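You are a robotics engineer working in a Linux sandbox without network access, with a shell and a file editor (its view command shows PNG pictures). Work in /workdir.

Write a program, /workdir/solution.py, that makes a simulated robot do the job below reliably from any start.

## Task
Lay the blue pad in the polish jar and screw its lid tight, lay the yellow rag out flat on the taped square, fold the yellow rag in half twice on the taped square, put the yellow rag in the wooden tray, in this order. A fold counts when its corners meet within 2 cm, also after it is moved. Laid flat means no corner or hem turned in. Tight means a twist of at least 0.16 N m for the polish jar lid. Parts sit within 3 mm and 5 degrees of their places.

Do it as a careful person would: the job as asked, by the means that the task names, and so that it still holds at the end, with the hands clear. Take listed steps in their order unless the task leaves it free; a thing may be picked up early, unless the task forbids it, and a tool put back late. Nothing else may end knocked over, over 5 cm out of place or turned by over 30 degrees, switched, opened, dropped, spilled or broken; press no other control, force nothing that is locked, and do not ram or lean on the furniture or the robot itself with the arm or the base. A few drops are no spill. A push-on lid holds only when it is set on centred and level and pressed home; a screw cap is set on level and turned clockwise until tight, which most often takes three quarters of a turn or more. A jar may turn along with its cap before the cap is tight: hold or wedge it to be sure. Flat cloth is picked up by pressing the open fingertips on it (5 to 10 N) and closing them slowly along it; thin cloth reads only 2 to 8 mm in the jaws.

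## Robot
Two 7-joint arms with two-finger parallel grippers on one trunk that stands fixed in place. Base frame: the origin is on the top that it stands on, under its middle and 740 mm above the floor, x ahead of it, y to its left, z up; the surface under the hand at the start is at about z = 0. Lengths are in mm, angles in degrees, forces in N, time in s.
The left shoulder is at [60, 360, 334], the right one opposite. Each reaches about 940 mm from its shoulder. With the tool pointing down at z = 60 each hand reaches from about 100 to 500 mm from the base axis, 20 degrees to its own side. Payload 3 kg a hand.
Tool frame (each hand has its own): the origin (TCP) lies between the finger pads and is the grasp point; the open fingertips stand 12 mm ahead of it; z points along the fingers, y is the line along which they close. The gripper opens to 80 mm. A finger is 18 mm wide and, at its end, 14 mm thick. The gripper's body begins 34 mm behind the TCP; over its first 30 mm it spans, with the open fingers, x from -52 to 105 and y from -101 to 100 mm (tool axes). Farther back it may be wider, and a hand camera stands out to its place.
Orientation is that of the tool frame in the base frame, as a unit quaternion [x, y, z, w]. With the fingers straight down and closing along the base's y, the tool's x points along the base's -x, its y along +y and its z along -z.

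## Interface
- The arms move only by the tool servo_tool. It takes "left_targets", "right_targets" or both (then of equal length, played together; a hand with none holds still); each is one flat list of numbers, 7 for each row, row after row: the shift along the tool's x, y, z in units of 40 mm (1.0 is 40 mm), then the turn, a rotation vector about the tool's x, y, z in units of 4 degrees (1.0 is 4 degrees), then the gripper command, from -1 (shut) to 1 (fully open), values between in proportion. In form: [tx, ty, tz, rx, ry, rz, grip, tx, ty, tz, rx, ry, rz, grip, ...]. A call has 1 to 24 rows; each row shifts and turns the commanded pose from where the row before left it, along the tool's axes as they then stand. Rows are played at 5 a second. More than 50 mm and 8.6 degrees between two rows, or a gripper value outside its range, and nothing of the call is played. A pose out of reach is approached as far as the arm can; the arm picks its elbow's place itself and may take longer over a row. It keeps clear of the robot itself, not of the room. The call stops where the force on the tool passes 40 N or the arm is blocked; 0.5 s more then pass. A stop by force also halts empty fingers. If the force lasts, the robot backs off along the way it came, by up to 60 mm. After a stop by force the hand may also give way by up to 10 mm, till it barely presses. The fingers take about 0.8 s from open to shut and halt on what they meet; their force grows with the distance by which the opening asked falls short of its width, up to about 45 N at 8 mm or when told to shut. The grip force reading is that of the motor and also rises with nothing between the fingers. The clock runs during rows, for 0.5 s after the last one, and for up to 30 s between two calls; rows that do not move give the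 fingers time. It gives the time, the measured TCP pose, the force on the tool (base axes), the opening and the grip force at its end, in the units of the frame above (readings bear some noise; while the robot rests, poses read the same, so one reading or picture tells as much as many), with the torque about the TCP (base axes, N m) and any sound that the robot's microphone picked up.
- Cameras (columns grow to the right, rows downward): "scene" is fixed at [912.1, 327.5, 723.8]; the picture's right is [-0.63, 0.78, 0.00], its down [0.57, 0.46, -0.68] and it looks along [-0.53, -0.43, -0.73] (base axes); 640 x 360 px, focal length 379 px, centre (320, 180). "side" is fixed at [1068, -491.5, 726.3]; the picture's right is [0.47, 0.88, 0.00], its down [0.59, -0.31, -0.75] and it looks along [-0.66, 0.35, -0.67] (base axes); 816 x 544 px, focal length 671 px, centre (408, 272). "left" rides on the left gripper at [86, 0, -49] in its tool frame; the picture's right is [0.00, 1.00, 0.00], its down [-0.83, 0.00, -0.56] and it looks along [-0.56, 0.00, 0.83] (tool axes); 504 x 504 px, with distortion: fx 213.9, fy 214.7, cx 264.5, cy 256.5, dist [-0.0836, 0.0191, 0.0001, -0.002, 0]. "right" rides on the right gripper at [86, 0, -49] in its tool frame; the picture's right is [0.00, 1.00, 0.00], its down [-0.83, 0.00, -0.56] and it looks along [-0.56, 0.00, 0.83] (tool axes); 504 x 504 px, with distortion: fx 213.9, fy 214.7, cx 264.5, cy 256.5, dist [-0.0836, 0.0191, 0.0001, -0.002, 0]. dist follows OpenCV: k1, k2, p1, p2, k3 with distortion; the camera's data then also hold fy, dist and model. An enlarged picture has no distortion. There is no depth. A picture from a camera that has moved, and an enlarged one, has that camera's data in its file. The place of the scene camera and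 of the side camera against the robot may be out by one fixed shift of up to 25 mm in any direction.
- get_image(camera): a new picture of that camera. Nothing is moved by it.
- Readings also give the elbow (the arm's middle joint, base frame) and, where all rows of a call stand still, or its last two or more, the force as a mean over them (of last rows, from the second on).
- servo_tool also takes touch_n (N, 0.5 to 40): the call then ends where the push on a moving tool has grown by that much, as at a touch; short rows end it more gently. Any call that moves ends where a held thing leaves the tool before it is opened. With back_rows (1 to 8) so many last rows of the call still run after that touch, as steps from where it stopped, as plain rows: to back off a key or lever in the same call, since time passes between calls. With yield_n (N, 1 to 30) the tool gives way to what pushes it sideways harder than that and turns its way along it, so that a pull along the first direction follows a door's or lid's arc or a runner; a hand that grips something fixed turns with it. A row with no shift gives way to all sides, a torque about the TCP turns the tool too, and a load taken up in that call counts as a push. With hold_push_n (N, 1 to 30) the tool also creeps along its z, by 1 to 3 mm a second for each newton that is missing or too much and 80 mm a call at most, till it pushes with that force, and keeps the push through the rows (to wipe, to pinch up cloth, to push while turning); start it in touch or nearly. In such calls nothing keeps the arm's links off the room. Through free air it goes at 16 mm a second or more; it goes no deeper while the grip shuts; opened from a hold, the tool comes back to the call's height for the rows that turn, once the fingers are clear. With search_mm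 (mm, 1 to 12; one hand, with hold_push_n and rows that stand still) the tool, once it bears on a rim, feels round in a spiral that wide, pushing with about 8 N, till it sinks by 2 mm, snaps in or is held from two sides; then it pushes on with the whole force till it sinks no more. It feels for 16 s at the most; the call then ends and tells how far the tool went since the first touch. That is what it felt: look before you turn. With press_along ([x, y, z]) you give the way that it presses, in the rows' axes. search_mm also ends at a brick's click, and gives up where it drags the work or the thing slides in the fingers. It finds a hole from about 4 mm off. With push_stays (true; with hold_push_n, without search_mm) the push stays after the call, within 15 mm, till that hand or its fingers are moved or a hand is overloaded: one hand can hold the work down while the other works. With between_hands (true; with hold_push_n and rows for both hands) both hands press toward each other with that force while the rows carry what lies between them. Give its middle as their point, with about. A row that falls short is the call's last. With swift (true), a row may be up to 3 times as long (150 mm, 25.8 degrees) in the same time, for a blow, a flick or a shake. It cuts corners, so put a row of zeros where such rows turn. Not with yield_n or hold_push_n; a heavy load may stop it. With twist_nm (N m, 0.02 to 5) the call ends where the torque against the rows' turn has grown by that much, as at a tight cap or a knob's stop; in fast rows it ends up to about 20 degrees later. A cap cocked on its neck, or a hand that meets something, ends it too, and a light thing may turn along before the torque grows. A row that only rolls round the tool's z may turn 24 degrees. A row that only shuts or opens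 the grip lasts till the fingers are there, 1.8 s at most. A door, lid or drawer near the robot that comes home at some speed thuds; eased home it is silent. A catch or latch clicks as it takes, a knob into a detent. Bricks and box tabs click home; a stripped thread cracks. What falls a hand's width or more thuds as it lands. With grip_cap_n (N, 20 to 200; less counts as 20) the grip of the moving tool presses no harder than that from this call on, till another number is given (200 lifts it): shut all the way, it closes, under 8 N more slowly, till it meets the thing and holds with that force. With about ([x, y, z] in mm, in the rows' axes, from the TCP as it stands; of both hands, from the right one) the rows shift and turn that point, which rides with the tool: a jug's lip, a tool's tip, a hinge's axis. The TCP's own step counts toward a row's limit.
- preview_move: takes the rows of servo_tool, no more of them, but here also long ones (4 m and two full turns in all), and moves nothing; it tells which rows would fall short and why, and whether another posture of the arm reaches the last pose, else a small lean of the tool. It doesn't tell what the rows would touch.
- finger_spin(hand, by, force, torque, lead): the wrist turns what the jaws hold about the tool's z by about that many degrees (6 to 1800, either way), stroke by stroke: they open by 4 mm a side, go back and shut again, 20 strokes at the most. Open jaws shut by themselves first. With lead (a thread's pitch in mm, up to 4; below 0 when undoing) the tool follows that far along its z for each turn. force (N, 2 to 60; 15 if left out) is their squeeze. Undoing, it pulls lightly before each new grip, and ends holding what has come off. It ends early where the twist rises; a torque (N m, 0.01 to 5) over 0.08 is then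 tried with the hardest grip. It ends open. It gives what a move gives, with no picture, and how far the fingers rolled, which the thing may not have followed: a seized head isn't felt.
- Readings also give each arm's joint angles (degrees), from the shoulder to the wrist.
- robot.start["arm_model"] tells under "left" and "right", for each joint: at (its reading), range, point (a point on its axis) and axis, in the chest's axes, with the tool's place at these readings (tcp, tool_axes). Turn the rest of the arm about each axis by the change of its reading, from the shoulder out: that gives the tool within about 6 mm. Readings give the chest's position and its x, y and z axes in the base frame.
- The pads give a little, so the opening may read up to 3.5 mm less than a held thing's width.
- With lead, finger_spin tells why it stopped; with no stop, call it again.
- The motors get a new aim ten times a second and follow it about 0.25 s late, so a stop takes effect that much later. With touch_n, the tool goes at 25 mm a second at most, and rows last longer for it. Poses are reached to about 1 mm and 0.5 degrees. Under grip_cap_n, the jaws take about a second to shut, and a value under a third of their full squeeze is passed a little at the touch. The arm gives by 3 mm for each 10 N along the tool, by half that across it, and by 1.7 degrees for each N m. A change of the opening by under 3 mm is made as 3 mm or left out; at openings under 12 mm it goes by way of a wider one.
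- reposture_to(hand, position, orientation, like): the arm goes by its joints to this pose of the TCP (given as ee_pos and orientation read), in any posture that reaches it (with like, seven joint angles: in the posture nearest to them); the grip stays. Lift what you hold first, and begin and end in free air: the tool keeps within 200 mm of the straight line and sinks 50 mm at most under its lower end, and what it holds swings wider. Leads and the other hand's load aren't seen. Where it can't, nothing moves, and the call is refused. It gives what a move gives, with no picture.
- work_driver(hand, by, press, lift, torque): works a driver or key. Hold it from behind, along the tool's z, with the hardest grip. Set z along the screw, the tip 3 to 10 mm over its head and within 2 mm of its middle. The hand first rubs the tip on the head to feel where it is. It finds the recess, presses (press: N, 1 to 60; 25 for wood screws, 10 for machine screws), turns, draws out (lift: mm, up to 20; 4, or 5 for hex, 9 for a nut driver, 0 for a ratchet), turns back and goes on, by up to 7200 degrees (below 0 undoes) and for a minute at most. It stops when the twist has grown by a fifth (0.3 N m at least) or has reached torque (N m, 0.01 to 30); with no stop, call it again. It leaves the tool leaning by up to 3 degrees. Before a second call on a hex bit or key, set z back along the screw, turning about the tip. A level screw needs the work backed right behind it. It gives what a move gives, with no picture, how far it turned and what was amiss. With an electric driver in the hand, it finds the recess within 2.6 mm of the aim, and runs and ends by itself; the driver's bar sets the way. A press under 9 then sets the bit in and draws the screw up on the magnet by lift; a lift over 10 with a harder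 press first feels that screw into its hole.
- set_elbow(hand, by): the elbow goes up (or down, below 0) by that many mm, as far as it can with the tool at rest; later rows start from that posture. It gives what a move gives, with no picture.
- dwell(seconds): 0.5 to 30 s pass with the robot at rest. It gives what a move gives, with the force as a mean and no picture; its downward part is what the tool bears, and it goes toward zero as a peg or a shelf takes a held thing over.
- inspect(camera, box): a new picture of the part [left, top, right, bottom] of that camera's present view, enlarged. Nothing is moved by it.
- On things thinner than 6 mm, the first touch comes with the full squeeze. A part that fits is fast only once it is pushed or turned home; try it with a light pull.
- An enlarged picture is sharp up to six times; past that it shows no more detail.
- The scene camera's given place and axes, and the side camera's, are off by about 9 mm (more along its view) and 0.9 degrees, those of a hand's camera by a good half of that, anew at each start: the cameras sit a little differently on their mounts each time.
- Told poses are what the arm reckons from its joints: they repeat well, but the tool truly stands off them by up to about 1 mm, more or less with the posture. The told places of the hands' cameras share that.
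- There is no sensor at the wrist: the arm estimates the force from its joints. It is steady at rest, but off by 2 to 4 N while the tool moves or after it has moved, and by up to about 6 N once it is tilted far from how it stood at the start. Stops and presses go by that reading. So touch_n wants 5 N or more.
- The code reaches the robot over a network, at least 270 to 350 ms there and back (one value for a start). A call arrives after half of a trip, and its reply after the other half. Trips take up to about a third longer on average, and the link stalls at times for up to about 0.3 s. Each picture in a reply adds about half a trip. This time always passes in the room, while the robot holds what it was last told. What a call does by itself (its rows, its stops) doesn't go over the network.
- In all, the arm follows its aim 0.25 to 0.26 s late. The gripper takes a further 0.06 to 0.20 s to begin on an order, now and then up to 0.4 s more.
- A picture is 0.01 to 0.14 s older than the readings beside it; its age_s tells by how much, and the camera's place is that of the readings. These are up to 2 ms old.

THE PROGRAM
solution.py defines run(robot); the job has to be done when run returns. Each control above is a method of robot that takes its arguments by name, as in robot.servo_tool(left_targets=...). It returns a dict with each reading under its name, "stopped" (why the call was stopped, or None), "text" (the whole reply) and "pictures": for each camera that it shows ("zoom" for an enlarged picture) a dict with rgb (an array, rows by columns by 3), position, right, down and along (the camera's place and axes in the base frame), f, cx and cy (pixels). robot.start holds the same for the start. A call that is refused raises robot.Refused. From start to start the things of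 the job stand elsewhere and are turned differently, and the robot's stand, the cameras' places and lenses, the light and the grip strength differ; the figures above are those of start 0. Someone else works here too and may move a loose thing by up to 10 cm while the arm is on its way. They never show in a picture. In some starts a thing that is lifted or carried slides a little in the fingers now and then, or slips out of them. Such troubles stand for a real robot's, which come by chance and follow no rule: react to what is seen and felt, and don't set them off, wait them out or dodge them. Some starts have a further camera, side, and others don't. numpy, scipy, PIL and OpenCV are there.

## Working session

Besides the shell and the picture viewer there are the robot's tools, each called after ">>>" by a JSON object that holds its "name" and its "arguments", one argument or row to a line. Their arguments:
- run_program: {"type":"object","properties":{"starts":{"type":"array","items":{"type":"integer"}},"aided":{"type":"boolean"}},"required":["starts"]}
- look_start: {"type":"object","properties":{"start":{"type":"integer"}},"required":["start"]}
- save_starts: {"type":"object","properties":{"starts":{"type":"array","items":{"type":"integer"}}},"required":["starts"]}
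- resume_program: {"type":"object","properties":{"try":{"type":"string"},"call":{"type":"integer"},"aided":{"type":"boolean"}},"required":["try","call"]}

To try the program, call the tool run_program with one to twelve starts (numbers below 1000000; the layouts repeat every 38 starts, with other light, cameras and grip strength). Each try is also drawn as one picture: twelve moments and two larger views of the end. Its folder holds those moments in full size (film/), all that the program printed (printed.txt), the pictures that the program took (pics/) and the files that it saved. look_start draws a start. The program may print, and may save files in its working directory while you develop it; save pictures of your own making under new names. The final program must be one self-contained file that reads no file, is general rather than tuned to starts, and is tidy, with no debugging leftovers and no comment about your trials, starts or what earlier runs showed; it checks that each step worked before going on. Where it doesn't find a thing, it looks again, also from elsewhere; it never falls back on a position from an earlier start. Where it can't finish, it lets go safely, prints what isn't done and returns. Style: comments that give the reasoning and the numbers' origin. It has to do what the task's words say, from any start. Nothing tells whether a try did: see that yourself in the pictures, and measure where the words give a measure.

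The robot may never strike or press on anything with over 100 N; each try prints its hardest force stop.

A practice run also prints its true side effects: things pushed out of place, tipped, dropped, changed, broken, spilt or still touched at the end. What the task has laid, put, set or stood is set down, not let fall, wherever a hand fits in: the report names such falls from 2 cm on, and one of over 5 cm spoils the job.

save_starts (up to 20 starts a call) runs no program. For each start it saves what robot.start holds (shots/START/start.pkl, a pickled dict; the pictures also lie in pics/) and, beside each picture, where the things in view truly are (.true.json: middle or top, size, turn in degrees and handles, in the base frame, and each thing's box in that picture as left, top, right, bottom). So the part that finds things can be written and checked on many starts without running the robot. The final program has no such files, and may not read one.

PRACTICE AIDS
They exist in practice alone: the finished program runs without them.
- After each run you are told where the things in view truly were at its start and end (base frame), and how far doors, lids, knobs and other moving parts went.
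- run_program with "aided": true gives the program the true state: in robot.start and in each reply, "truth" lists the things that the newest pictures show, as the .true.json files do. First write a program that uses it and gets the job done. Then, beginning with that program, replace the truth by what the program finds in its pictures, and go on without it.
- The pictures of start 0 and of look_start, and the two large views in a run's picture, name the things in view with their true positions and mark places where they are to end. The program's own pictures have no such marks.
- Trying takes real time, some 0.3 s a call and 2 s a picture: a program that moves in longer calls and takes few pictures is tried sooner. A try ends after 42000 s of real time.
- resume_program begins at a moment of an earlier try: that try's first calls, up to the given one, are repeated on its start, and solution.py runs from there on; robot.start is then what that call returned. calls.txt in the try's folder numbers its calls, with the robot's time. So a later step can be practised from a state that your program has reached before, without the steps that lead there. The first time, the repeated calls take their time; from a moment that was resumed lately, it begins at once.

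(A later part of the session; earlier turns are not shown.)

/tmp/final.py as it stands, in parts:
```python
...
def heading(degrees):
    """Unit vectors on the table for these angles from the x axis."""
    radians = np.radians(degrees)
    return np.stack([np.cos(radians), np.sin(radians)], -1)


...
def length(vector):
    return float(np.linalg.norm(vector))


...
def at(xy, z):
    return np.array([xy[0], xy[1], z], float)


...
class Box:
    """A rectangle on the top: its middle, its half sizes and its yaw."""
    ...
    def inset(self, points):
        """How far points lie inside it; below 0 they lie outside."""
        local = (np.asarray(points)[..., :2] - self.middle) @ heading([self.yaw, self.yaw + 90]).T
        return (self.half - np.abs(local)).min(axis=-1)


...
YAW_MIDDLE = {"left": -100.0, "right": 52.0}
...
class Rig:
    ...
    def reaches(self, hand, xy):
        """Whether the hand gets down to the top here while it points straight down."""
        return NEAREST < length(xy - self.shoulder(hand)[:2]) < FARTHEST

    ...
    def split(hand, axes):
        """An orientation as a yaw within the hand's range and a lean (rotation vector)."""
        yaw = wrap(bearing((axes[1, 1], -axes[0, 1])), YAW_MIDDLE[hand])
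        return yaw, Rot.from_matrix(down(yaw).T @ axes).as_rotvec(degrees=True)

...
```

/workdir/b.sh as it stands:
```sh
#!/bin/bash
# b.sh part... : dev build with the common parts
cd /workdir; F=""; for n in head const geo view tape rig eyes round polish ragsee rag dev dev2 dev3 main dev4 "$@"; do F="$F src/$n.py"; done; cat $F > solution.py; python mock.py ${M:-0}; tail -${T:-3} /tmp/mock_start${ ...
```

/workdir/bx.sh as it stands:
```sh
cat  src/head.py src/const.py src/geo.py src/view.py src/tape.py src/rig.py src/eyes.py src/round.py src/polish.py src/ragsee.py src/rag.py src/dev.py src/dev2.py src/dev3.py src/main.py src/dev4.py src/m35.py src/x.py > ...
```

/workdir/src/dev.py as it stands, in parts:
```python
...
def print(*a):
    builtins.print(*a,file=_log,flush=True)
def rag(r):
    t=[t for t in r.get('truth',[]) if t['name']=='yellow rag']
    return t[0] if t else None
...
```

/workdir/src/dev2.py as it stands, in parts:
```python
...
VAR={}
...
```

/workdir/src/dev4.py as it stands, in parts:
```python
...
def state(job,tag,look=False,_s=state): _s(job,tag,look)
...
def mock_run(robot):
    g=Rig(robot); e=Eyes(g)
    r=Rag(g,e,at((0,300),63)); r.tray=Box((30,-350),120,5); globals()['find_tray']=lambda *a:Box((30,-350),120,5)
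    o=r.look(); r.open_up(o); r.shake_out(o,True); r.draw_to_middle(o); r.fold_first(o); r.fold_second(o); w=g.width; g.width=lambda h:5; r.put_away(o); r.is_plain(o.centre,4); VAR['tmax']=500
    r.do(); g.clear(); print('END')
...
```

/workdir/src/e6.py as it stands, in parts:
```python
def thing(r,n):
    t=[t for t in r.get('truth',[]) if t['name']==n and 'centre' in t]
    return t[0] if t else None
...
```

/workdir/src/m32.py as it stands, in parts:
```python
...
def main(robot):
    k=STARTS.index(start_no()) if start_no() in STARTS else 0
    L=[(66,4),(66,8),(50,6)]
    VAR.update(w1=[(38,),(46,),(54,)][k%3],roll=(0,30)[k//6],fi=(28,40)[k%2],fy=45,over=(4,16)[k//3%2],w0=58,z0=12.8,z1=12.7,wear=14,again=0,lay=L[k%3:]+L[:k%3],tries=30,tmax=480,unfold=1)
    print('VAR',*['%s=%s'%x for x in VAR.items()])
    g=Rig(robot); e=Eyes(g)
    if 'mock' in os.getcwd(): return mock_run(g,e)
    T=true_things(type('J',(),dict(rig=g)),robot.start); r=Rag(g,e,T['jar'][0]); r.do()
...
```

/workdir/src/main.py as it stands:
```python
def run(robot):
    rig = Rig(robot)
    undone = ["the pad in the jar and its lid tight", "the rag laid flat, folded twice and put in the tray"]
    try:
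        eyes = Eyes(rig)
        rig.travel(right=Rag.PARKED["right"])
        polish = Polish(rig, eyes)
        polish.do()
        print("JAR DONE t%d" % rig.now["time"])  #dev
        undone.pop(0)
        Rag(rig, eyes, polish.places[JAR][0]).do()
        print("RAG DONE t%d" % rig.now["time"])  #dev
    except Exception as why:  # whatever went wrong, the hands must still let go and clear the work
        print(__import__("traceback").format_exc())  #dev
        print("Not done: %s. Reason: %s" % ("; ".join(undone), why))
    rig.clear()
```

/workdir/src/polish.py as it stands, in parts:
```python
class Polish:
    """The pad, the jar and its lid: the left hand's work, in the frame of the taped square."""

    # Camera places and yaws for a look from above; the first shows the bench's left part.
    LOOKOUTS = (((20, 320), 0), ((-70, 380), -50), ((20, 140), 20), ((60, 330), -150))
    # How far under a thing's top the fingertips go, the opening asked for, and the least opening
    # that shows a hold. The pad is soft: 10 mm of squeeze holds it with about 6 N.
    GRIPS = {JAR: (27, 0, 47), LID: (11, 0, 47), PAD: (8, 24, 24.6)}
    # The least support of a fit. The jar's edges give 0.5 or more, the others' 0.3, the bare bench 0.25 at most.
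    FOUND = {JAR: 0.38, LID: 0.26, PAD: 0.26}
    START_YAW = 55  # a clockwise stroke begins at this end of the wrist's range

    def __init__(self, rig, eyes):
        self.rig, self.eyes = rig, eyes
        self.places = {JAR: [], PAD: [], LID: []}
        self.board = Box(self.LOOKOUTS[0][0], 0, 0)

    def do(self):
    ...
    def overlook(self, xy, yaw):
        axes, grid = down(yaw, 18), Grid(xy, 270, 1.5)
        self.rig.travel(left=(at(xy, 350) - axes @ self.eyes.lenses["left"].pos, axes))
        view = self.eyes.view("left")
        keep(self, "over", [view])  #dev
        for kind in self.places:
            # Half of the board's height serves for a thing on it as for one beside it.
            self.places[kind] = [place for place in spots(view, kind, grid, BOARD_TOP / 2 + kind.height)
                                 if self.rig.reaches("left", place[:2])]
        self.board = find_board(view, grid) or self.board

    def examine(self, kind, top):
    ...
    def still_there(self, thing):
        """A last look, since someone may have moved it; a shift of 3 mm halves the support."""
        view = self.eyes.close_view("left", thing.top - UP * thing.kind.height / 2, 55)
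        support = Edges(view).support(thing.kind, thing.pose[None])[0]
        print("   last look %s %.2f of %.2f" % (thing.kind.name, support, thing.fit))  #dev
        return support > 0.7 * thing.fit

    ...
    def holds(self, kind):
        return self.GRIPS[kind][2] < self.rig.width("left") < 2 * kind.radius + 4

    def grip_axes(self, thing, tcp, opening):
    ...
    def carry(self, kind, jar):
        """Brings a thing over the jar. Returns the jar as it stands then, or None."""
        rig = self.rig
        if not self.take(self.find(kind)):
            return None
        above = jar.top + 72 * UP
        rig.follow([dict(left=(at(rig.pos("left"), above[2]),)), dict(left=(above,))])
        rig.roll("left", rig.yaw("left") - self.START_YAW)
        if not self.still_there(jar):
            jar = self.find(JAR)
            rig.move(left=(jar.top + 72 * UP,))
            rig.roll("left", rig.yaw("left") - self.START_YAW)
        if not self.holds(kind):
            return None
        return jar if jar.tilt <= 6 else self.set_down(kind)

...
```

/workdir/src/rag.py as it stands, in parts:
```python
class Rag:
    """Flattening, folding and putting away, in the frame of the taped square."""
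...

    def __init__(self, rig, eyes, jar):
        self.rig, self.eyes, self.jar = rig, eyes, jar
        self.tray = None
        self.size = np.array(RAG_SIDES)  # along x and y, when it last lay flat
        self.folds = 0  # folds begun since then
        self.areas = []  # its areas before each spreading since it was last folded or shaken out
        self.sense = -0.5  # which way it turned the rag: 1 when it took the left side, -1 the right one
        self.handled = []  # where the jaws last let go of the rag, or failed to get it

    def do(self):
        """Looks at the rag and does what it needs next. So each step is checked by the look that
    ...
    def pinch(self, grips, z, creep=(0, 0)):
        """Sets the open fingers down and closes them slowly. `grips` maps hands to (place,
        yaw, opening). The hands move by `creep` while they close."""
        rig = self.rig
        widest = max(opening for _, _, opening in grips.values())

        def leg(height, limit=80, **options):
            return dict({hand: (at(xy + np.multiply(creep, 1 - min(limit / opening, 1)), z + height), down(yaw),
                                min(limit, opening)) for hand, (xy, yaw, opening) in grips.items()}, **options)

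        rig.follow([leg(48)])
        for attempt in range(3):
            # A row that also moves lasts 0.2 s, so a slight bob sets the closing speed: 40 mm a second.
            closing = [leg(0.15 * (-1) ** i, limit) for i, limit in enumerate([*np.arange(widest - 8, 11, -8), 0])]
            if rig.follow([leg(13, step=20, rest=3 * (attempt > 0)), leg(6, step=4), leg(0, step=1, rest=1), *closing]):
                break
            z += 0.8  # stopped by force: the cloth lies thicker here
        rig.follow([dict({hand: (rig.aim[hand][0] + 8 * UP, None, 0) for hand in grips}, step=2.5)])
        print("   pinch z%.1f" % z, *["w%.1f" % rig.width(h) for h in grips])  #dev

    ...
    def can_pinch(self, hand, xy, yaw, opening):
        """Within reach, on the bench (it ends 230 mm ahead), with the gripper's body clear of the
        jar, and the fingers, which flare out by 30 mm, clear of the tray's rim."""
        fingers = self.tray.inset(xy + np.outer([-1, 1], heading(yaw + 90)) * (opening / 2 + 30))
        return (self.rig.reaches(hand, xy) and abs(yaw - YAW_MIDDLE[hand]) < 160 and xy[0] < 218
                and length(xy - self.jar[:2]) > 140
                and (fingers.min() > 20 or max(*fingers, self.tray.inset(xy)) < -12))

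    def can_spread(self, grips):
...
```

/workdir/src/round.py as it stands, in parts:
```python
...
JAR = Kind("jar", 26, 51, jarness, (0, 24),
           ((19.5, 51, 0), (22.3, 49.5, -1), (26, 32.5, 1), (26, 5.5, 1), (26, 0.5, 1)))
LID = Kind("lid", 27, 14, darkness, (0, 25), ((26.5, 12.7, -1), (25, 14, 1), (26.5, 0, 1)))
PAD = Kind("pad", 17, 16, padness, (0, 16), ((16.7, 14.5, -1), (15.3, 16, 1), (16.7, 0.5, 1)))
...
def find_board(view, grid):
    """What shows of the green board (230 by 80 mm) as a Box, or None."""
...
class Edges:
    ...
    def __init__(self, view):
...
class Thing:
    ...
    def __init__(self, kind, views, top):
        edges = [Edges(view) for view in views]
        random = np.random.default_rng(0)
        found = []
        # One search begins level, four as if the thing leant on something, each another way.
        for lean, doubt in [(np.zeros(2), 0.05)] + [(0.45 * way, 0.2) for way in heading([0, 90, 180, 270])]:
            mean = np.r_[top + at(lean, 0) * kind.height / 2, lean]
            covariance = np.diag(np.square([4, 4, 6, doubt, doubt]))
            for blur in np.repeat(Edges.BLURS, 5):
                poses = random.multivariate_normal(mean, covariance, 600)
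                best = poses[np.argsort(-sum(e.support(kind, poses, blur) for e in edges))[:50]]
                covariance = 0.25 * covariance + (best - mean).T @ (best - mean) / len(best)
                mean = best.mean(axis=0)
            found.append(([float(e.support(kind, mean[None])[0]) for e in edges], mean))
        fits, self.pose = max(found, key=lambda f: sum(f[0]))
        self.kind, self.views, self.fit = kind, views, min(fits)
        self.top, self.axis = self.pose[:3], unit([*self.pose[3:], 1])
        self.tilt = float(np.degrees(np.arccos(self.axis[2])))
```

```bash
cd /workdir && for k in jar lid; do grep -h "SAW.* $k" runs/04[5-9]*/log.txt runs/05[01]*/log.txt | awk '{for(i=1;i<=NF;i++) if($i=="fit") print $(i+1), $NF, $(i-1)}' | sort -n | head -16 | tr '\n' ';'; echo; done; python - <<'E'
def sub(f,a,b):
    s=open(f).read(); assert s.count(a)==1,(f,a,s.count(a)); open(f,'w').write(s.replace(a,b))
sub('src/round.py','self.kind, self.views, self.fit = kind, views, min(fits)','self.kind, self.views, self.fit, self.weakest = kind, views, np.mean(fits), min(fits)')
sub('src/polish.py','''    # The least support of a fit. The jar's edges give 0.5 or more, the others' 0.3, the bare bench 0.25 at most.
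    FOUND = {JAR: 0.38, LID: 0.26, PAD: 0.26}''','''    # The least support of a fit. The jar's edges give about 0.6, the others' 0.5, the bare bench 0.3.
    FOUND = {JAR: 0.44, LID: 0.35, PAD: 0.35}''')
sub('src/polish.py','return support > 0.7 * thing.fit','return support > 0.7 * thing.weakest')
sub('src/polish.py','''        self.board = find_board(view, grid) or self.board
''','''        for jar in self.places[JAR][:1]:  # the jar in its own shadow would pass for the lid
            self.places[LID] = [place for place in self.places[LID] if length((place - jar)[:2]) > 45]
        self.board = find_board(view, grid) or self.board
''')
sub('src/polish.py','''        rig = self.rig
        depth, squeeze, _ = self.GRIPS[thing.kind]
''','''        rig = self.rig
        self.places[thing.kind] = []  # if it is missed or lost, it is looked for anew
        depth, squeeze, _ = self.GRIPS[thing.kind]
''')
sub('src/main.py','Rag(rig, eyes, polish.places[JAR][0]).do()','Rag(rig, eyes, polish.places[JAR][0], polish.board).do()')
sub('src/rag.py','''    def __init__(self, rig, eyes, jar):
        self.rig, self.eyes, self.jar = rig, eyes, jar''','''    def __init__(self, rig, eyes, jar, board):
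        self.rig, self.eyes, self.jar, self.board = rig, eyes, jar, board''')
sub('src/rag.py','''        jar, and the fingers, which flare out by 30 mm, clear of the tray's rim."""
        fingers = self.tray.inset(xy + np.outer([-1, 1], heading(yaw + 90)) * (opening / 2 + 30))
        return (self.rig.reaches(hand, xy) and abs(yaw - YAW_MIDDLE[hand]) < 160 and xy[0] < 218
                and length(xy - self.jar[:2]) > 140
                and (fingers.min() > 20 or max(*fingers, self.tray.inset(xy)) < -12))
''','''        jar, and the fingers, which flare out by 30 mm, clear of the board and of the tray's rim."""
        fingers = xy + np.outer([-1, 0, 1], heading(yaw + 90)) * (opening / 2 + 30)
        in_tray = self.tray.inset(fingers)
        return (self.rig.reaches(hand, xy) and abs(yaw - YAW_MIDDLE[hand]) < 160 and xy[0] < 218
                and length(xy - self.jar[:2]) > 140 and self.board.inset(fingers).max() < 0
                and (in_tray.min() > 20 or in_tray.max() < -12))
''')
sub('src/dev4.py','r=Rag(g,e,at((0,300),63));','r=Rag(g,e,at((0,300),63),Box((60,300),(115,40),0));')
E
grep -h "grips" runs/04[89]*/log.txt runs/05[01]*/log.txt | python -c "
import sys,re,numpy as np
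for l in sys.stdin:
    g=[eval(x) for x in l.split()[1:]]
    if g[0][1]>170: print(g[0],end=' ')
"
```

```text
0.14 t0 t12;0.15 t0 t15;0.23 t0 t36;0.50 t0 t1;0.50 t0 t1;0.50 t0 t2;0.51 t0 t0;0.51 t0 t1;0.51 t0 t2;0.51 t0 t2;0.51 t0 t3;0.52 t0 t0;0.52 t0 t2;0.53 t0 t0;0.54 t0 t0;0.54 t0 t1;
0.09 t0 t6;0.13 t0 t63;0.15 t180 t66;0.21 t14 t56;0.21 t180 t85;0.32 t0 t1;0.34 t0 t2;0.36 t0 t1;0.36 t0 t2;0.36 t18 t16;0.36 t19 t18;0.37 t0 t2;0.37 t19 t15;0.38 t0 t3;0.39 t0 t1;0.39 t0 t2;
[153, 199, -128] [-152, 204, -78] [-100, 172, -127] [-124, 180, -113] [170, 174, -132] [93, 171, -138] [159, 180, -135] [165, 186, -130] [153, 173, -138] [108, 239, -129] [111, 192, -122] [122, 179, -129] [154, 207, -128] [-100, 202, -88] [131, 212, -130] [-129, 187, -45] [-147, 194, -52] [-115, 186, -106] [-155, 179, -39] [-126, 188, -89] [-115, 196, -85] [145, 195, -126] [142, 207, -130] [149, 171, -125] [154, 197, -127] [141, 210, -133] [147, 191, -127] [157, 179, -133] [149, 209, -128] [149, 172, -125] [-151, 173, -55] [138, 200, -127] [141, 205, -129] [105, 224, -122] [-167, 174, -91] [-114, 201, -78] [-128, 188, -72] [130, 173, -138] [156, 175, -129] [156, 188, -129] [154, 171, -125] [176, 173, -141] [127, 220, -131] [122, 225, -130] [93, 228, -121] [166, 195, -124] [145, 200, -130] [170, 176, -131] [145, 194, -129] [160, 173, -129] [148, 189, -131] [144, 193, -123] [154, 181, -135] [152, 179, -122] [149, 199, -129] [150, 177, -126] 
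```

```bash
cd /workdir && grep -l "t180$" runs/0*/log.txt; for f in $(grep -l "lid.* t180$" runs/0*/log.txt); do cut -c1-170 $f | head -40; done; echo; grep -c "gripped" runs/04[5-9]*/log.txt runs/05[01]*/log.txt | awk -F: '{c[$2]++} END{for(k in c) print k,c[k]}'
```

```text
runs/042_start109/log.txt
runs/048_start114/log.txt
VAR tmax=800
SAW t30 jar [-13.7,328.1,64.1] t0 fit 0.56 err [-0.9,0.1,0.6] t0
SAW t40 pad [62.2,302.8,29.1] t2 fit 0.47 err [0.1,-0.4,1.1] t0
   last look pad 0.52 of 0.47
  gripped t55 [61.6,302.6,33.6] F[1,0,2] M0.04 w25.4 g6 
   last look jar 0.59 of 0.56
  cling 0.00
SAW t78 jar [-13.5,328.2,64.5] t1 fit 0.61 err [-0.7,0.1,1.0] t0
SAW t89 lid [170.9,309.6,22.6] t17 fit 0.45 err [0.2,0.3,-0.1] t20
   last look lid 0.53 of 0.45
  gripped t97 [170.5,311.1,23.3] F[1,1,1] M-0.06 w52.7 g43 
   last look jar 0.66 of 0.61
  set on 13.5 t107 [-12.6,327.1,78.0] F[-4,1,11] M-0.09 w52.7 g43 
  searched t124 [-13.5,325.9,77.6] F[1,1,7] M0.04 w52.7 g43 
  stroke t130 [-12.2,324.3,68.5] F[-1,-2,21] M-0.07 w52.7 g43 
  pressed t145 [-15.0,326.2,58.8] F[1,0,1] M-0.02 w24.2 g0 
    cut 147 stopped in row 9 (left hand): the force on the tool passed its limit at 40 N (the readings are from after the stop); the commanded pose is now the mea [26,23,
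  tightened t147 [-13.0,324.1,24.4] F[0,2,2] M0.13 w24.2 g0 jar[-31,260,26] y-124 t0 pad[2,0,15] y-101 t0
SAW t160 lid [-18.2,282.2,24.3] t85 fit 0.21 err [-28.5,58.2,16.7] t180
SAW t169 jar [-14.3,291.5,59.9] t12 fit 0.14 err [22.0,40.4,9.0] t0
SAW t185 jar [-12.4,75.2,51.5] t15 fit 0.15 err [19.7,-173.5,0.8] t0
SAW t195 jar [16.5,64.6,37.2] t36 fit 0.23 err [42.1,-177.1,-9.3] t0
SAW t212 jar [-32.8,255.4,52.5] t0 fit 0.62 err [-0.3,0.4,1.0] t0
SAW t222 pad [-31.0,253.5,49.9] t1 fit 0.48 err [-0.4,-0.4,0.9] t0
   last look pad 0.57 of 0.48
  gripped t230 [-30.6,253.5,53.3] F[0,0,1] M0.03 w44.0 g44 
SAW t242 jar [-32.7,253.4,52.4] t0 fit 0.64 err [-0.0,0.2,0.9] t0
   last look jar 0.66 of 0.64
  gripped t251 [-32.9,253.5,37.0] F[1,0,0] M0.04 w51.5 g43 
SAW t269 jar [-11.1,322.3,64.4] t1 fit 0.63 err [-0.4,-0.1,0.9] t0
SAW t280 lid [15.8,209.1,39.0] t66 fit 0.15 err [-33.4,46.4,29.1] t180
SAW t299 lid [48.0,169.2,16.3] t4 fit 0.48 err [-0.8,0.1,2.3] t180
   last look lid 0.56 of 0.48
  gripped t309 [47.4,168.7,16.5] F[0,-1,2] M-0.09 w52.7 g43 
   last look jar 0.61 of 0.63
  set on 15.7 t320 [-10.8,321.4,80.1] F[-1,1,14] M-0.07 w52.7 g44 
  searched t337 [-9.9,321.9,79.5] F[-1,2,6] M-0.12 w52.7 g43 
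  stroke t345 [-8.6,319.7,78.5] F[-2,1,23] M-0.08 w52.7 g43 
  stroke t359 [-8.7,321.4,78.8] F[1,0,12] M0.09 w52.1 g43 
  pressed t369 [-8.5,321.6,89.2] F[-5,3,29] M-0.03 w23.9 g0 

0 3
2 34
3 12
4 1
16 1
```

```bash
cd /workdir && for f in runs/04[1-9]*/log.txt runs/05[01]*/log.txt; do n=$(grep -c gripped $f); if [ $n -gt 2 ]; then echo "$f: $(sed -n '1,/JAR DONE/p' $f | grep -E 'gripped|set on|SAW|cling' | awk '/SAW/{printf "%s ",$3} /gripped/{printf "G(%s) ",$6} /set on/{printf "SET "} /cling/{printf "LAID "}' | cut -c1-220)"; fi; done; ls runs/04[1-9]*/log.txt runs/05[01]*/log.txt | xargs grep -l "SAW" | wc -l
```

```text
runs/042_start100/log.txt: jar pad G(w25.8) jar lid G(w52.8) SET lid jar jar jar jar G(w0.0) jar jar jar pad pad pad pad pad pad pad pad pad 
runs/042_start109/log.txt: jar pad G(w26.2) jar pad G(w23.9) jar pad G(w52.1) jar pad G(w23.9) jar pad G(w23.9) jar G(w51.3) jar pad pad pad pad pad pad pad pad pad 
runs/048_start113/log.txt: jar pad G(w24.0) jar pad G(w25.2) LAID jar lid G(w52.8) SET lid 
runs/048_start114/log.txt: jar pad G(w25.4) LAID jar lid G(w52.7) SET lid jar jar jar jar pad G(w44.0) jar G(w51.5) jar lid lid G(w52.7) SET lid G(w52.7) jar lid G(w52.7) SET lid G(w53.3) jar lid G(w52.4) SET lid G(w52.7) jar lid G(w52.7) SET lid 
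runs/048_start118/log.txt: jar pad jar pad pad G(w51.9) jar pad G(w52.0) jar pad G(w25.7) LAID jar lid G(w53.0) SET lid 
runs/048_start119/log.txt: jar pad G(w24.3) jar pad G(w24.9) LAID jar lid jar lid lid G(w52.8) SET lid 
runs/048_start123/log.txt: jar pad G(w24.3) jar pad G(w25.0) LAID jar lid G(w52.0) SET lid 
runs/049_start127/log.txt: jar G(w50.8) jar pad G(w25.7) LAID jar lid G(w52.6) SET lid lid 
runs/049_start128/log.txt: jar pad G(w24.1) jar pad G(w25.5) LAID jar lid G(w52.4) SET lid lid 
runs/049_start130/log.txt: jar pad G(w24.4) jar pad G(w24.8) LAID jar lid G(w52.2) SET lid lid 
runs/050_start136/log.txt: jar pad G(w23.9) jar pad G(w26.0) LAID jar lid G(w52.3) SET lid lid 
runs/050_start146/log.txt: jar pad jar pad G(w23.9) jar pad G(w25.3) LAID jar lid G(w52.4) SET lid lid 
runs/050_start152/log.txt: jar pad G(w25.8) jar pad G(w25.7) LAID jar lid jar lid lid G(w52.1) SET lid lid 
runs/050_start154/log.txt: jar pad G(w23.9) jar pad G(w25.9) LAID jar lid G(w52.1) SET lid lid 
runs/051_start153/log.txt: jar pad pad pad pad pad pad G(w24.2) jar pad pad G(w25.4) LAID jar lid G(w52.1) SET lid lid 
runs/051_start155/log.txt: jar pad G(w24.5) jar pad G(w25.5) LAID jar lid G(w52.5) SET lid lid 
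60
```

```bash
cd /workdir && for r in 048_start113 048_start119 048_start123 049_start128 049_start130 050_start136 050_start146 050_start152 050_start154 051_start155; do echo $r; sed -n '1,/cling/p' runs/$r/log.txt | grep -v "jar\|VAR\|cling" | cut -c1-110; done; grep -h gripped runs/04[89]*/log.txt runs/05[01]*/log.txt | awk '{print $6,$7}' | grep w2 | sort | tr '\n' ';'
```

```text
048_start113
SAW t43 pad [85.2,297.6,28.7] t1 fit 0.51 err [-1.0,-0.6,0.7] t0
   last look pad 0.50 of 0.51
  gripped t58 [85.9,297.3,33.3] F[0,0,2] M0.07 w24.0 g0 
SAW t82 pad [55.7,292.2,28.6] t1 fit 0.50 err [-0.7,-0.9,0.6] t0
   last look pad 0.62 of 0.50
  gripped t91 [57.0,292.0,33.1] F[0,1,0] M-0.13 w25.2 g8 
048_start119
SAW t42 pad [55.8,297.6,29.4] t2 fit 0.44 err [-1.1,0.2,1.4] t0
   last look pad 0.53 of 0.44
  gripped t58 [54.8,297.5,33.6] F[0,2,4] M-0.13 w24.3 g8 
SAW t82 pad [53.5,297.6,29.2] t4 fit 0.39 err [-1.0,0.1,1.2] t0
   last look pad 0.51 of 0.39
  gripped t91 [52.7,297.9,33.8] F[-2,0,4] M-0.06 w24.9 g6 
048_start123
SAW t42 pad [81.3,306.0,29.8] t0 fit 0.56 err [-0.0,0.3,1.8] t0
   last look pad 0.59 of 0.56
  gripped t57 [82.1,305.1,34.0] F[0,1,2] M0.23 w24.3 g8 
SAW t81 pad [79.0,305.0,29.4] t1 fit 0.50 err [-0.2,0.3,1.4] t0
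   last look pad 0.62 of 0.50
  gripped t95 [78.9,304.7,33.8] F[-1,-1,2] M0.11 w25.0 g6 
049_start128
SAW t40 pad [45.6,306.5,30.6] t0 fit 0.56 err [-0.0,0.4,2.6] t0
   last look pad 0.60 of 0.56
  gripped t55 [46.0,307.2,35.2] F[0,-1,-1] M0.15 w24.1 g10 
SAW t78 pad [42.9,308.6,30.4] t8 fit 0.58 err [0.7,1.7,2.5] t0
   last look pad 0.57 of 0.58
  gripped t87 [43.0,309.5,34.9] F[0,1,1] M0.07 w25.5 g7 
049_start130
SAW t42 pad [153.4,259.8,27.6] t5 fit 0.32 err [-0.9,0.3,-0.4] t0
   last look pad 0.61 of 0.32
  gripped t49 [153.6,259.5,32.6] F[0,1,5] M0.02 w24.4 g13 
SAW t73 pad [152.9,259.5,27.4] t4 fit 0.33 err [-1.5,-0.0,-0.6] t0
   last look pad 0.66 of 0.33
  gripped t83 [153.3,259.8,33.7] F[0,2,8] M0.01 w24.8 g9 
050_start136
SAW t42 pad [58.1,301.2,29.4] t0 fit 0.62 err [0.2,0.2,1.4] t0
   last look pad 0.66 of 0.62
  gripped t58 [58.7,301.5,33.9] F[0,-1,2] M0.07 w23.9 g13 
SAW t82 pad [54.7,302.1,29.5] t7 fit 0.60 err [0.1,0.2,1.6] t0
   last look pad 0.61 of 0.60
  gripped t91 [54.7,302.7,33.5] F[-1,-1,1] M0.12 w26.0 g9 
050_start146
SAW t41 pad [94.9,319.2,30.6] t0 fit 0.53 err [0.4,0.1,2.6] t0
   last look pad 0.16 of 0.53
SAW t72 pad [124.0,313.5,30.6] t1 fit 0.53 err [-0.5,-0.6,2.6] t0
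   last look pad 0.60 of 0.53
  gripped t80 [125.1,312.4,35.2] F[-1,1,2] M-0.06 w23.9 g16 
SAW t102 pad [123.1,313.3,30.6] t2 fit 0.52 err [-0.2,-0.0,2.6] t0
   last look pad 0.58 of 0.52
  gripped t111 [123.3,313.2,35.1] F[0,0,1] M-0.11 w25.3 g6 
050_start152
SAW t40 pad [62.9,302.5,28.7] t0 fit 0.57 err [0.2,-0.3,0.7] t0
   last look pad 0.71 of 0.57
  gripped t48 [62.4,302.7,33.7] F[-1,-1,3] M0.03 w25.8 g7 
SAW t71 pad [60.9,301.4,28.5] t0 fit 0.61 err [0.1,0.5,0.5] t0
   last look pad 0.71 of 0.61
  gripped t79 [61.1,301.5,32.9] F[0,-1,2] M0.04 w25.7 g7 
050_start154
SAW t40 pad [61.0,305.0,28.6] t1 fit 0.55 err [-0.1,-0.2,0.6] t0
   last look pad 0.56 of 0.55
  gripped t55 [61.8,304.8,32.9] F[0,1,0] M-0.04 w23.9 g0 
SAW t78 pad [87.0,290.7,28.3] t3 fit 0.53 err [-0.8,-0.6,0.3] t0
   last look pad 0.60 of 0.53
  gripped t86 [87.7,290.1,33.0] F[0,1,2] M-0.02 w25.9 g6 
051_start155
SAW t42 pad [49.7,298.7,28.9] t2 fit 0.52 err [0.3,-0.4,0.9] t0
   last look pad 0.57 of 0.52
  gripped t57 [48.6,299.5,33.3] F[-1,3,3] M0.04 w24.5 g10 
SAW t80 pad [49.0,300.6,28.8] t7 fit 0.57 err [0.1,-0.0,0.8] t0
   last look pad 0.51 of 0.57
  gripped t90 [48.3,302.0,33.0] F[-2,2,2] M0.04 w25.5 g10 
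w23.9 g0;w23.9 g13;w23.9 g16;w24.0 g0;w24.1 g10;w24.2 g9;w24.3 g8;w24.3 g8;w24.4 g13;w24.5 g10;w24.8 g9;w24.9 g6;w24.9 g6;w25.0 g6;w25.0 g7;w25.1 g10;w25.1 g6;w25.2 g8;w25.3 g5;w25.3 g6;w25.3 g8;w25.4 g6;w25.4 g6;w25.4 g6;w25.4 g7;w25.4 g9;w25.5 g10;w25.5 g6;w25.5 g6;w25.5 g6;w25.5 g7;w25.5 g7;w25.6 g5;w25.6 g5;w25.6 g7;w25.6 g8;w25.7 g5;w25.7 g6;w25.7 g6;w25.7 g6;w25.7 g7;w25.7 g8;w25.7 g8;w25.8 g6;w25.8 g6;w25.8 g7;w25.8 g7;w25.9 g6;w26.0 g10;w26.0 g6;w26.0 g8;w26.0 g9;w26.0 g9;w26.2 g5;w26.2 g7;w26.5 g6;w26.6 g9;w26.8 g6;w27.5 g9;
```

```bash
cd /workdir && python - <<'E'
def sub(f,a,b):
    s=open(f).read(); assert s.count(a)==1,(f,a,s.count(a)); open(f,'w').write(s.replace(a,b))
sub('src/polish.py','''        return self.GRIPS[kind][2] < self.rig.width("left") < 2 * kind.radius + 4
''','''        """The pad may give until the opening is as asked; empty jaws then read no force, full ones 5 N or more."""
        width, force = self.rig.width("left"), self.rig.now["left_finger_force"]
        return width < 2 * kind.radius + 4 and (width > self.GRIPS[kind][2] or kind is PAD and force > 3)
''')
sub('src/polish.py','''        if not self.holds(kind):
            return None
        return jar if''','''        state(self, "carried", False)  #dev
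        if not self.holds(kind):
            return None
        return jar if''')
E
cat > src/m38.py <<'E'
def setup(): pass
VAR.update(tmax=1300)
E
./b.sh m38
```

```text
mock ok 199 calls 525 s
  taut 396 F0 w5.0 5.0 > 5.0 5.0
SEEN t523 [332,364,332,364] s1 A121.8 | H far[0,-5] near[0,-5] top 62
END
```

>>> {"name": "run_program", "arguments": {
  "starts": [153,140,102,203,228,233,237,239,241,245,256,263],
  "aided": true
}}

```text
start 153: the program ran to its end; ended at 517 s after 218 calls; force stops 0; side effects: none; picture: runs/053_start153/film.png
truly, at the start (base frame, mm): polish jar middle [427.0, 193.0, 38.0], turned 164.0 degrees; blue polish pad middle [635.0, 179.0, 15.0], turned 50.0 degrees; polish jar lid middle [605.0, 108.0, 15.0], turned 114.0 degrees; yellow rag middle [472.0, -135.0, 19.0], its own corners [[579.0, -167.0, 1.0], [546.0, -86.0, 1.0], [496.0, -42.0, 24.0], [334.0, -226.0, 2.0]], 29% lying open; taped square top [480.0, -140.0, 0.0], turned 90.0 degrees; wooden tray top [479.0, -508.0, 6.0], turned 102.0 degrees; polish board middle [504.0, 171.0, 6.0], turned 164.0 degrees; wooden tray middle [479.0, -508.0, 20.0], turned 102.0 degrees
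truly, at the end (base frame, mm): polish jar middle [426.0, 192.0, 38.0], turned 121.0 degrees; blue polish pad middle [425.0, 192.0, 53.0], turned 40.0 degrees; polish jar lid middle [426.0, 192.0, 60.0], turned -125.0 degrees; yellow rag middle [477.0, -521.0, 10.0], its own corners [[381.0, -447.0, 13.0], [382.0, -449.0, 15.0], [378.0, -458.0, 9.0], [382.0, -448.0, 8.0]], 27% lying open; taped square top [480.0, -140.0, 0.0], turned 90.0 degrees; wooden tray top [479.0, -509.0, 6.0], turned 102.0 degrees; polish board middle [504.0, 171.0, 6.0], turned 164.0 degrees; wooden tray middle [479.0, -509.0, 20.0], turned 102.0 degrees

start 140: the program ran to its end; ended at 1339 s after 483 calls; force stops 1, the hardest at 40 N; side effects: none; picture: runs/053_start140/film.png
truly, at the start (base frame, mm): polish jar middle [460.0, 150.0, 38.0], turned -180.0 degrees; blue polish pad middle [606.0, 103.0, 17.0], turned -132.0 degrees; polish jar lid middle [646.0, 195.0, 15.0], turned 137.0 degrees; yellow rag middle [472.0, -135.0, 19.0], its own corners [[579.0, -167.0, 1.0], [546.0, -86.0, 1.0], [496.0, -42.0, 24.0], [334.0, -226.0, 2.0]], 29% lying open; taped square top [480.0, -140.0, 0.0], turned 90.0 degrees; wooden tray top [504.0, -506.0, 6.0], turned 93.0 degrees; polish board middle [540.0, 150.0, 6.0], turned -180.0 degrees; wooden tray middle [504.0, -506.0, 20.0], turned 93.0 degrees
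truly, at the end (base frame, mm): polish jar middle [462.0, 149.0, 38.0], turned 140.0 degrees; blue polish pad middle [460.0, 149.0, 53.0], turned -20.0 degrees; polish jar lid middle [462.0, 149.0, 60.0], turned 15.0 degrees; yellow rag middle [489.0, -154.0, 1.0], its own corners [[643.0, -353.0, 1.0], [311.0, -327.0, 1.0], [330.0, 41.0, 10.0], [661.0, 24.0, 2.0]], 98% lying open; taped square top [480.0, -140.0, 0.0], turned 90.0 degrees; wooden tray top [504.0, -507.0, 6.0], turned 93.0 degrees; polish board middle [541.0, 150.0, 6.0], turned 180.0 degrees

start 102: the program ran to its end; ended at 508 s after 260 calls; force stops 1, the hardest at 40 N; side effects: none; picture: runs/053_start102/film.png
truly, at the start (base frame, mm): polish jar middle [460.0, 150.0, 38.0], turned -180.0 degrees; blue polish pad middle [606.0, 103.0, 17.0], turned -132.0 degrees; polish jar lid middle [646.0, 195.0, 15.0], turned 137.0 degrees; yellow rag middle [472.0, -135.0, 19.0], its own corners [[579.0, -167.0, 1.0], [546.0, -86.0, 1.0], [496.0, -42.0, 24.0], [334.0, -226.0, 2.0]], 29% lying open; taped square top [480.0, -140.0, 0.0], turned 90.0 degrees; wooden tray top [504.0, -506.0, 6.0], turned 93.0 degrees; wooden tray middle [504.0, -506.0, 20.0], turned 93.0 degrees; polish board middle [540.0, 150.0, 6.0], turned -180.0 degrees
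truly, at the end (base frame, mm): polish jar middle [535.0, 160.0, 38.0], turned -126.0 degrees; blue polish pad middle [535.0, 162.0, 53.0], turned 55.0 degrees; polish jar lid middle [535.0, 160.0, 60.0], turned 113.0 degrees; yellow rag middle [472.0, -135.0, 19.0], its own corners [[579.0, -167.0, 1.0], [546.0, -86.0, 1.0], [496.0, -42.0, 24.0], [334.0, -226.0, 2.0]], 29% lying open; taped square top [480.0, -140.0, 0.0], turned 90.0 degrees; wooden tray top [504.0, -506.0, 6.0], turned 93.0 degrees; polish board middle [542.0, 150.0, 6.0], turned 179.0 degrees; wooden tray middle [504.0, -506.0, 20.0], turned 93.0 degrees

start 203: the program ran to its end; ended at 608 s after 249 calls; force stops 0; side effects: none; picture: runs/053_start203/film.png
truly, at the start (base frame, mm): polish jar middle [629.0, 94.0, 33.0], turned 82.0 degrees; blue polish pad middle [534.0, 183.0, 20.0], turned 163.0 degrees; polish jar lid middle [662.0, 181.0, 14.0], turned -101.0 degrees; yellow rag middle [472.0, -135.0, 19.0], its own corners [[579.0, -167.0, 1.0], [546.0, -86.0, 1.0], [496.0, -42.0, 24.0], [334.0, -226.0, 2.0]], 29% lying open; taped square top [480.0, -140.0, 0.0], turned 90.0 degrees; wooden tray top [498.0, -505.0, 6.0], turned 80.0 degrees; polish board middle [534.0, 183.0, 6.0], turned 163.0 degrees; wooden tray middle [498.0, -505.0, 20.0], turned 80.0 degrees
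truly, at the end (base frame, mm): polish jar middle [595.0, 150.0, 38.0], turned 37.0 degrees; blue polish pad middle [594.0, 151.0, 53.0], turned -169.0 degrees; polish jar lid middle [595.0, 150.0, 60.0], turned 15.0 degrees; yellow rag middle [496.0, -523.0, 10.0], its own corners [[435.0, -416.0, 15.0], [436.0, -420.0, 20.0], [433.0, -425.0, 7.0], [441.0, -418.0, 7.0]], 26% lying open; taped square top [480.0, -140.0, 0.0], turned 90.0 degrees; wooden tray top [498.0, -509.0, 6.0], turned 80.0 degrees; polish board middle [535.0, 183.0, 6.0], turned 163.0 degrees; wooden tray middle [498.0, -509.0, 20.0], turned 80.0 degrees

start 228: the program ran to its end; ended at 458 s after 191 calls; force stops 0; side effects: none; picture: runs/053_start228/film.png
truly, at the start (base frame, mm): polish jar middle [467.0, 188.0, 38.0], turned 161.0 degrees; blue polish pad middle [542.0, 163.0, 20.0], turned 161.0 degrees; polish jar lid middle [649.0, 168.0, 16.0], turned 90.0 degrees; yellow rag middle [472.0, -135.0, 19.0], its own corners [[579.0, -167.0, 1.0], [546.0, -86.0, 1.0], [496.0, -42.0, 24.0], [334.0, -226.0, 2.0]], 29% lying open; taped square top [480.0, -140.0, 0.0], turned 90.0 degrees; wooden tray top [545.0, -499.0, 6.0], turned 83.0 degrees; polish board middle [542.0, 163.0, 6.0], turned 161.0 degrees; wooden tray middle [545.0, -499.0, 20.0], turned 83.0 degrees
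truly, at the end (base frame, mm): polish jar middle [467.0, 188.0, 38.0], turned 121.0 degrees; blue polish pad middle [467.0, 188.0, 53.0], turned 15.0 degrees; polish jar lid middle [467.0, 188.0, 60.0], turned -30.0 degrees; yellow rag middle [536.0, -513.0, 10.0], its own corners [[459.0, -424.0, 7.0], [467.0, -420.0, 8.0], [461.0, -416.0, 13.0], [465.0, -417.0, 15.0]], 26% lying open; taped square top [480.0, -140.0, 0.0], turned 90.0 degrees; wooden tray top [545.0, -502.0, 6.0], turned 83.0 degrees; wooden tray middle [545.0, -502.0, 20.0], turned 83.0 degrees; polish board middle [543.0, 162.0, 6.0], turned 161.0 degrees

start 233: the program ran to its end; ended at 810 s after 298 calls; force stops 0; side effects: none; picture: runs/053_start233/film.png
truly, at the start (base frame, mm): polish jar middle [460.0, 180.0, 38.0], turned 164.0 degrees; blue polish pad middle [537.0, 157.0, 20.0], turned 164.0 degrees; polish jar lid middle [650.0, 158.0, 15.0], turned -65.0 degrees; yellow rag middle [472.0, -135.0, 19.0], its own corners [[579.0, -167.0, 1.0], [546.0, -86.0, 1.0], [496.0, -42.0, 24.0], [334.0, -226.0, 2.0]], 29% lying open; taped square top [480.0, -140.0, 0.0], turned 90.0 degrees; wooden tray top [474.0, -490.0, 6.0], turned 93.0 degrees; polish board middle [537.0, 157.0, 6.0], turned 164.0 degrees; wooden tray middle [474.0, -490.0, 20.0], turned 93.0 degrees
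truly, at the end (base frame, mm): polish jar middle [462.0, 179.0, 38.0], turned 117.0 degrees; blue polish pad middle [462.0, 178.0, 53.0], turned 3.0 degrees; polish jar lid middle [462.0, 179.0, 60.0], turned -176.0 degrees; yellow rag middle [472.0, -506.0, 10.0], its own corners [[388.0, -415.0, 13.0], [389.0, -419.0, 15.0], [390.0, -426.0, 7.0], [397.0, -418.0, 7.0]], 26% lying open; taped square top [480.0, -140.0, 0.0], turned 90.0 degrees; wooden tray top [474.0, -493.0, 6.0], turned 93.0 degrees; wooden tray middle [474.0, -493.0, 20.0], turned 93.0 degrees; polish board middle [537.0, 157.0, 6.0], turned 163.0 degrees

start 237: the program ran to its end; ended at 1335 s after 452 calls; force stops 3, the hardest at 40 N; side effects: none; picture: runs/053_start237/film.png
truly, at the start (base frame, mm): polish jar middle [483.0, 136.0, 38.0], turned 166.0 degrees; blue polish pad middle [561.0, 116.0, 20.0], turned 166.0 degrees; polish jar lid middle [617.0, 62.0, 19.0], turned -118.0 degrees; yellow rag middle [472.0, -185.0, 19.0], its own corners [[579.0, -217.0, 1.0], [546.0, -136.0, 1.0], [496.0, -92.0, 24.0], [334.0, -276.0, 2.0]], 29% lying open; taped square top [480.0, -190.0, 0.0], turned 90.0 degrees; wooden tray top [489.0, -533.0, 6.0], turned 89.0 degrees; polish board middle [561.0, 116.0, 6.0], turned 166.0 degrees; wooden tray middle [489.0, -533.0, 20.0], turned 89.0 degrees
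truly, at the end (base frame, mm): polish jar middle [482.0, 137.0, 38.0], turned 123.0 degrees; blue polish pad middle [480.0, 137.0, 53.0], turned 11.0 degrees; polish jar lid middle [482.0, 137.0, 60.0], turned 117.0 degrees; yellow rag middle [411.0, -188.0, 7.0], its own corners [[491.0, -301.0, 1.0], [621.0, -213.0, 18.0], [317.0, -355.0, 1.0], [184.0, -124.0, 1.0]], 55% lying open; taped square top [480.0, -190.0, 0.0], turned 90.0 degrees; wooden tray top [489.0, -533.0, 6.0], turned 89.0 degrees; polish board middle [561.0, 116.0, 6.0], turned 165.0 degrees

start 239: the program ran to its end; ended at 449 s after 193 calls; force stops 0; side effects: none; picture: runs/053_start239/film.png
truly, at the start (base frame, mm): polish jar middle [447.0, 170.0, 38.0], turned 173.0 degrees; blue polish pad middle [527.0, 161.0, 20.0], turned 173.0 degrees; polish jar lid middle [599.0, 118.0, 19.0], turned 31.0 degrees; yellow rag middle [422.0, -135.0, 19.0], its own corners [[529.0, -167.0, 1.0], [496.0, -86.0, 1.0], [446.0, -42.0, 24.0], [284.0, -226.0, 2.0]], 29% lying open; taped square top [430.0, -140.0, 0.0], turned 90.0 degrees; wooden tray top [515.0, -494.0, 6.0], turned 86.0 degrees; polish board middle [527.0, 161.0, 6.0], turned 173.0 degrees; wooden tray middle [515.0, -494.0, 20.0], turned 86.0 degrees
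truly, at the end (base frame, mm): polish jar middle [448.0, 171.0, 38.0], turned 129.0 degrees; blue polish pad middle [449.0, 173.0, 53.0], turned -14.0 degrees; polish jar lid middle [448.0, 171.0, 60.0], turned -95.0 degrees; yellow rag middle [508.0, -504.0, 10.0], its own corners [[435.0, -406.0, 12.0], [437.0, -407.0, 19.0], [433.0, -416.0, 11.0], [441.0, -407.0, 9.0]], 26% lying open; taped square top [430.0, -140.0, 0.0], turned 90.0 degrees; wooden tray top [515.0, -495.0, 6.0], turned 86.0 degrees; wooden tray middle [515.0, -495.0, 20.0], turned 86.0 degrees; polish board middle [527.0, 161.0, 6.0], turned 173.0 degrees

start 241: the program ran to its end; ended at 484 s after 208 calls; force stops 1, the hardest at 40 N; side effects: none; picture: runs/053_start241/film.png
truly, at the start (base frame, mm): polish jar middle [629.0, 94.0, 33.0], turned 82.0 degrees; blue polish pad middle [534.0, 183.0, 20.0], turned 163.0 degrees; polish jar lid middle [662.0, 181.0, 14.0], turned -101.0 degrees; yellow rag middle [472.0, -135.0, 19.0], its own corners [[579.0, -167.0, 1.0], [546.0, -86.0, 1.0], [496.0, -42.0, 24.0], [334.0, -226.0, 2.0]], 29% lying open; taped square top [480.0, -140.0, 0.0], turned 90.0 degrees; wooden tray top [498.0, -505.0, 6.0], turned 80.0 degrees; polish board middle [534.0, 183.0, 6.0], turned 163.0 degrees; wooden tray middle [498.0, -505.0, 20.0], turned 80.0 degrees
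truly, at the end (base frame, mm): polish jar middle [598.0, 151.0, 38.0], turned 35.0 degrees; blue polish pad middle [596.0, 152.0, 53.0], turned 21.0 degrees; polish jar lid middle [598.0, 151.0, 60.0], turned 163.0 degrees; yellow rag middle [493.0, -513.0, 10.0], its own corners [[431.0, -411.0, 14.0], [430.0, -411.0, 16.0], [426.0, -415.0, 8.0], [433.0, -410.0, 8.0]], 26% lying open; taped square top [480.0, -140.0, 0.0], turned 90.0 degrees; wooden tray top [498.0, -505.0, 6.0], turned 80.0 degrees; polish board middle [535.0, 183.0, 6.0], turned 163.0 degrees; wooden tray middle [498.0, -505.0, 20.0], turned 80.0 degrees

start 245: the program ran to its end; ended at 506 s after 216 calls; force stops 0; side effects: none; picture: runs/053_start245/film.png
truly, at the start (base frame, mm): polish jar middle [470.0, 143.0, 38.0], turned -164.0 degrees; blue polish pad middle [547.0, 165.0, 20.0], turned -164.0 degrees; polish jar lid middle [624.0, 187.0, 19.0], turned -164.0 degrees; yellow rag middle [472.0, -135.0, 19.0], its own corners [[579.0, -167.0, 1.0], [546.0, -86.0, 1.0], [496.0, -42.0, 24.0], [334.0, -226.0, 2.0]], 29% lying open; taped square top [480.0, -140.0, 0.0], turned 90.0 degrees; wooden tray top [581.0, -489.0, 6.0], turned 90.0 degrees; polish board middle [547.0, 165.0, 6.0], turned -164.0 degrees; wooden tray middle [581.0, -489.0, 20.0], turned 90.0 degrees
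truly, at the end (base frame, mm): polish jar middle [470.0, 141.0, 38.0], turned 149.0 degrees; blue polish pad middle [470.0, 142.0, 53.0], turned 161.0 degrees; polish jar lid middle [470.0, 141.0, 60.0], turned 76.0 degrees; yellow rag middle [579.0, -505.0, 10.0], its own corners [[504.0, -409.0, 13.0], [507.0, -413.0, 21.0], [499.0, -418.0, 7.0], [506.0, -411.0, 8.0]], 27% lying open; taped square top [480.0, -140.0, 0.0], turned 90.0 degrees; wooden tray top [581.0, -493.0, 6.0], turned 90.0 degrees; wooden tray middle [581.0, -493.0, 20.0], turned 90.0 degrees; polish board middle [548.0, 165.0, 6.0], turned -164.0 degrees

start 256: the program ran to its end; ended at 634 s after 242 calls; force stops 0; side effects: none; picture: runs/053_start256/film.png
truly, at the start (base frame, mm): polish jar middle [453.0, 180.0, 38.0], turned 166.0 degrees; blue polish pad middle [531.0, 161.0, 20.0], turned 166.0 degrees; polish jar lid middle [629.0, 163.0, 19.0], turned 28.0 degrees; yellow rag middle [472.0, -135.0, 19.0], its own corners [[579.0, -167.0, 1.0], [546.0, -86.0, 1.0], [496.0, -42.0, 24.0], [334.0, -226.0, 2.0]], 29% lying open; taped square top [480.0, -140.0, 0.0], turned 90.0 degrees; wooden tray top [518.0, -503.0, 6.0], turned 93.0 degrees; polish board middle [531.0, 161.0, 6.0], turned 166.0 degrees; wooden tray middle [518.0, -503.0, 20.0], turned 93.0 degrees
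truly, at the end (base frame, mm): polish jar middle [450.0, 182.0, 38.0], turned 123.0 degrees; blue polish pad middle [449.0, 182.0, 53.0], turned 9.0 degrees; polish jar lid middle [450.0, 182.0, 60.0], turned -96.0 degrees; yellow rag middle [519.0, -517.0, 10.0], its own corners [[444.0, -423.0, 10.0], [441.0, -429.0, 7.0], [440.0, -424.0, 15.0], [443.0, -421.0, 12.0]], 27% lying open; taped square top [480.0, -140.0, 0.0], turned 90.0 degrees; wooden tray top [518.0, -505.0, 6.0], turned 93.0 degrees; wooden tray middle [518.0, -505.0, 20.0], turned 93.0 degrees; polish board middle [531.0, 161.0, 6.0], turned 166.0 degrees

start 263: the program ran to its end; ended at 585 s after 224 calls; force stops 0; side effects: none; picture: runs/053_start263/film.png
truly, at the start (base frame, mm): polish jar middle [468.0, 154.0, 38.0], turned 175.0 degrees; blue polish pad middle [548.0, 147.0, 20.0], turned 175.0 degrees; polish jar lid middle [652.0, 112.0, 17.0], turned -39.0 degrees; yellow rag middle [472.0, -135.0, 19.0], its own corners [[579.0, -167.0, 1.0], [546.0, -86.0, 1.0], [496.0, -42.0, 24.0], [334.0, -226.0, 2.0]], 29% lying open; taped square top [480.0, -140.0, 0.0], turned 90.0 degrees; wooden tray top [497.0, -493.0, 6.0], turned 85.0 degrees; wooden tray middle [497.0, -493.0, 20.0], turned 85.0 degrees; polish board middle [548.0, 147.0, 6.0], turned 175.0 degrees
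truly, at the end (base frame, mm): polish jar middle [466.0, 154.0, 38.0], turned 127.0 degrees; blue polish pad middle [468.0, 154.0, 53.0], turned 7.0 degrees; polish jar lid middle [466.0, 154.0, 60.0], turned -73.0 degrees; yellow rag middle [493.0, -508.0, 10.0], its own corners [[423.0, -416.0, 7.0], [431.0, -411.0, 7.0], [424.0, -406.0, 7.0], [430.0, -409.0, 12.0]], 26% lying open; taped square top [480.0, -140.0, 0.0], turned 90.0 degrees; wooden tray top [496.0, -496.0, 6.0], turned 85.0 degrees; wooden tray middle [496.0, -496.0, 20.0], turned 85.0 degrees; polish board middle [548.0, 146.0, 6.0], turned 175.0 degrees
```

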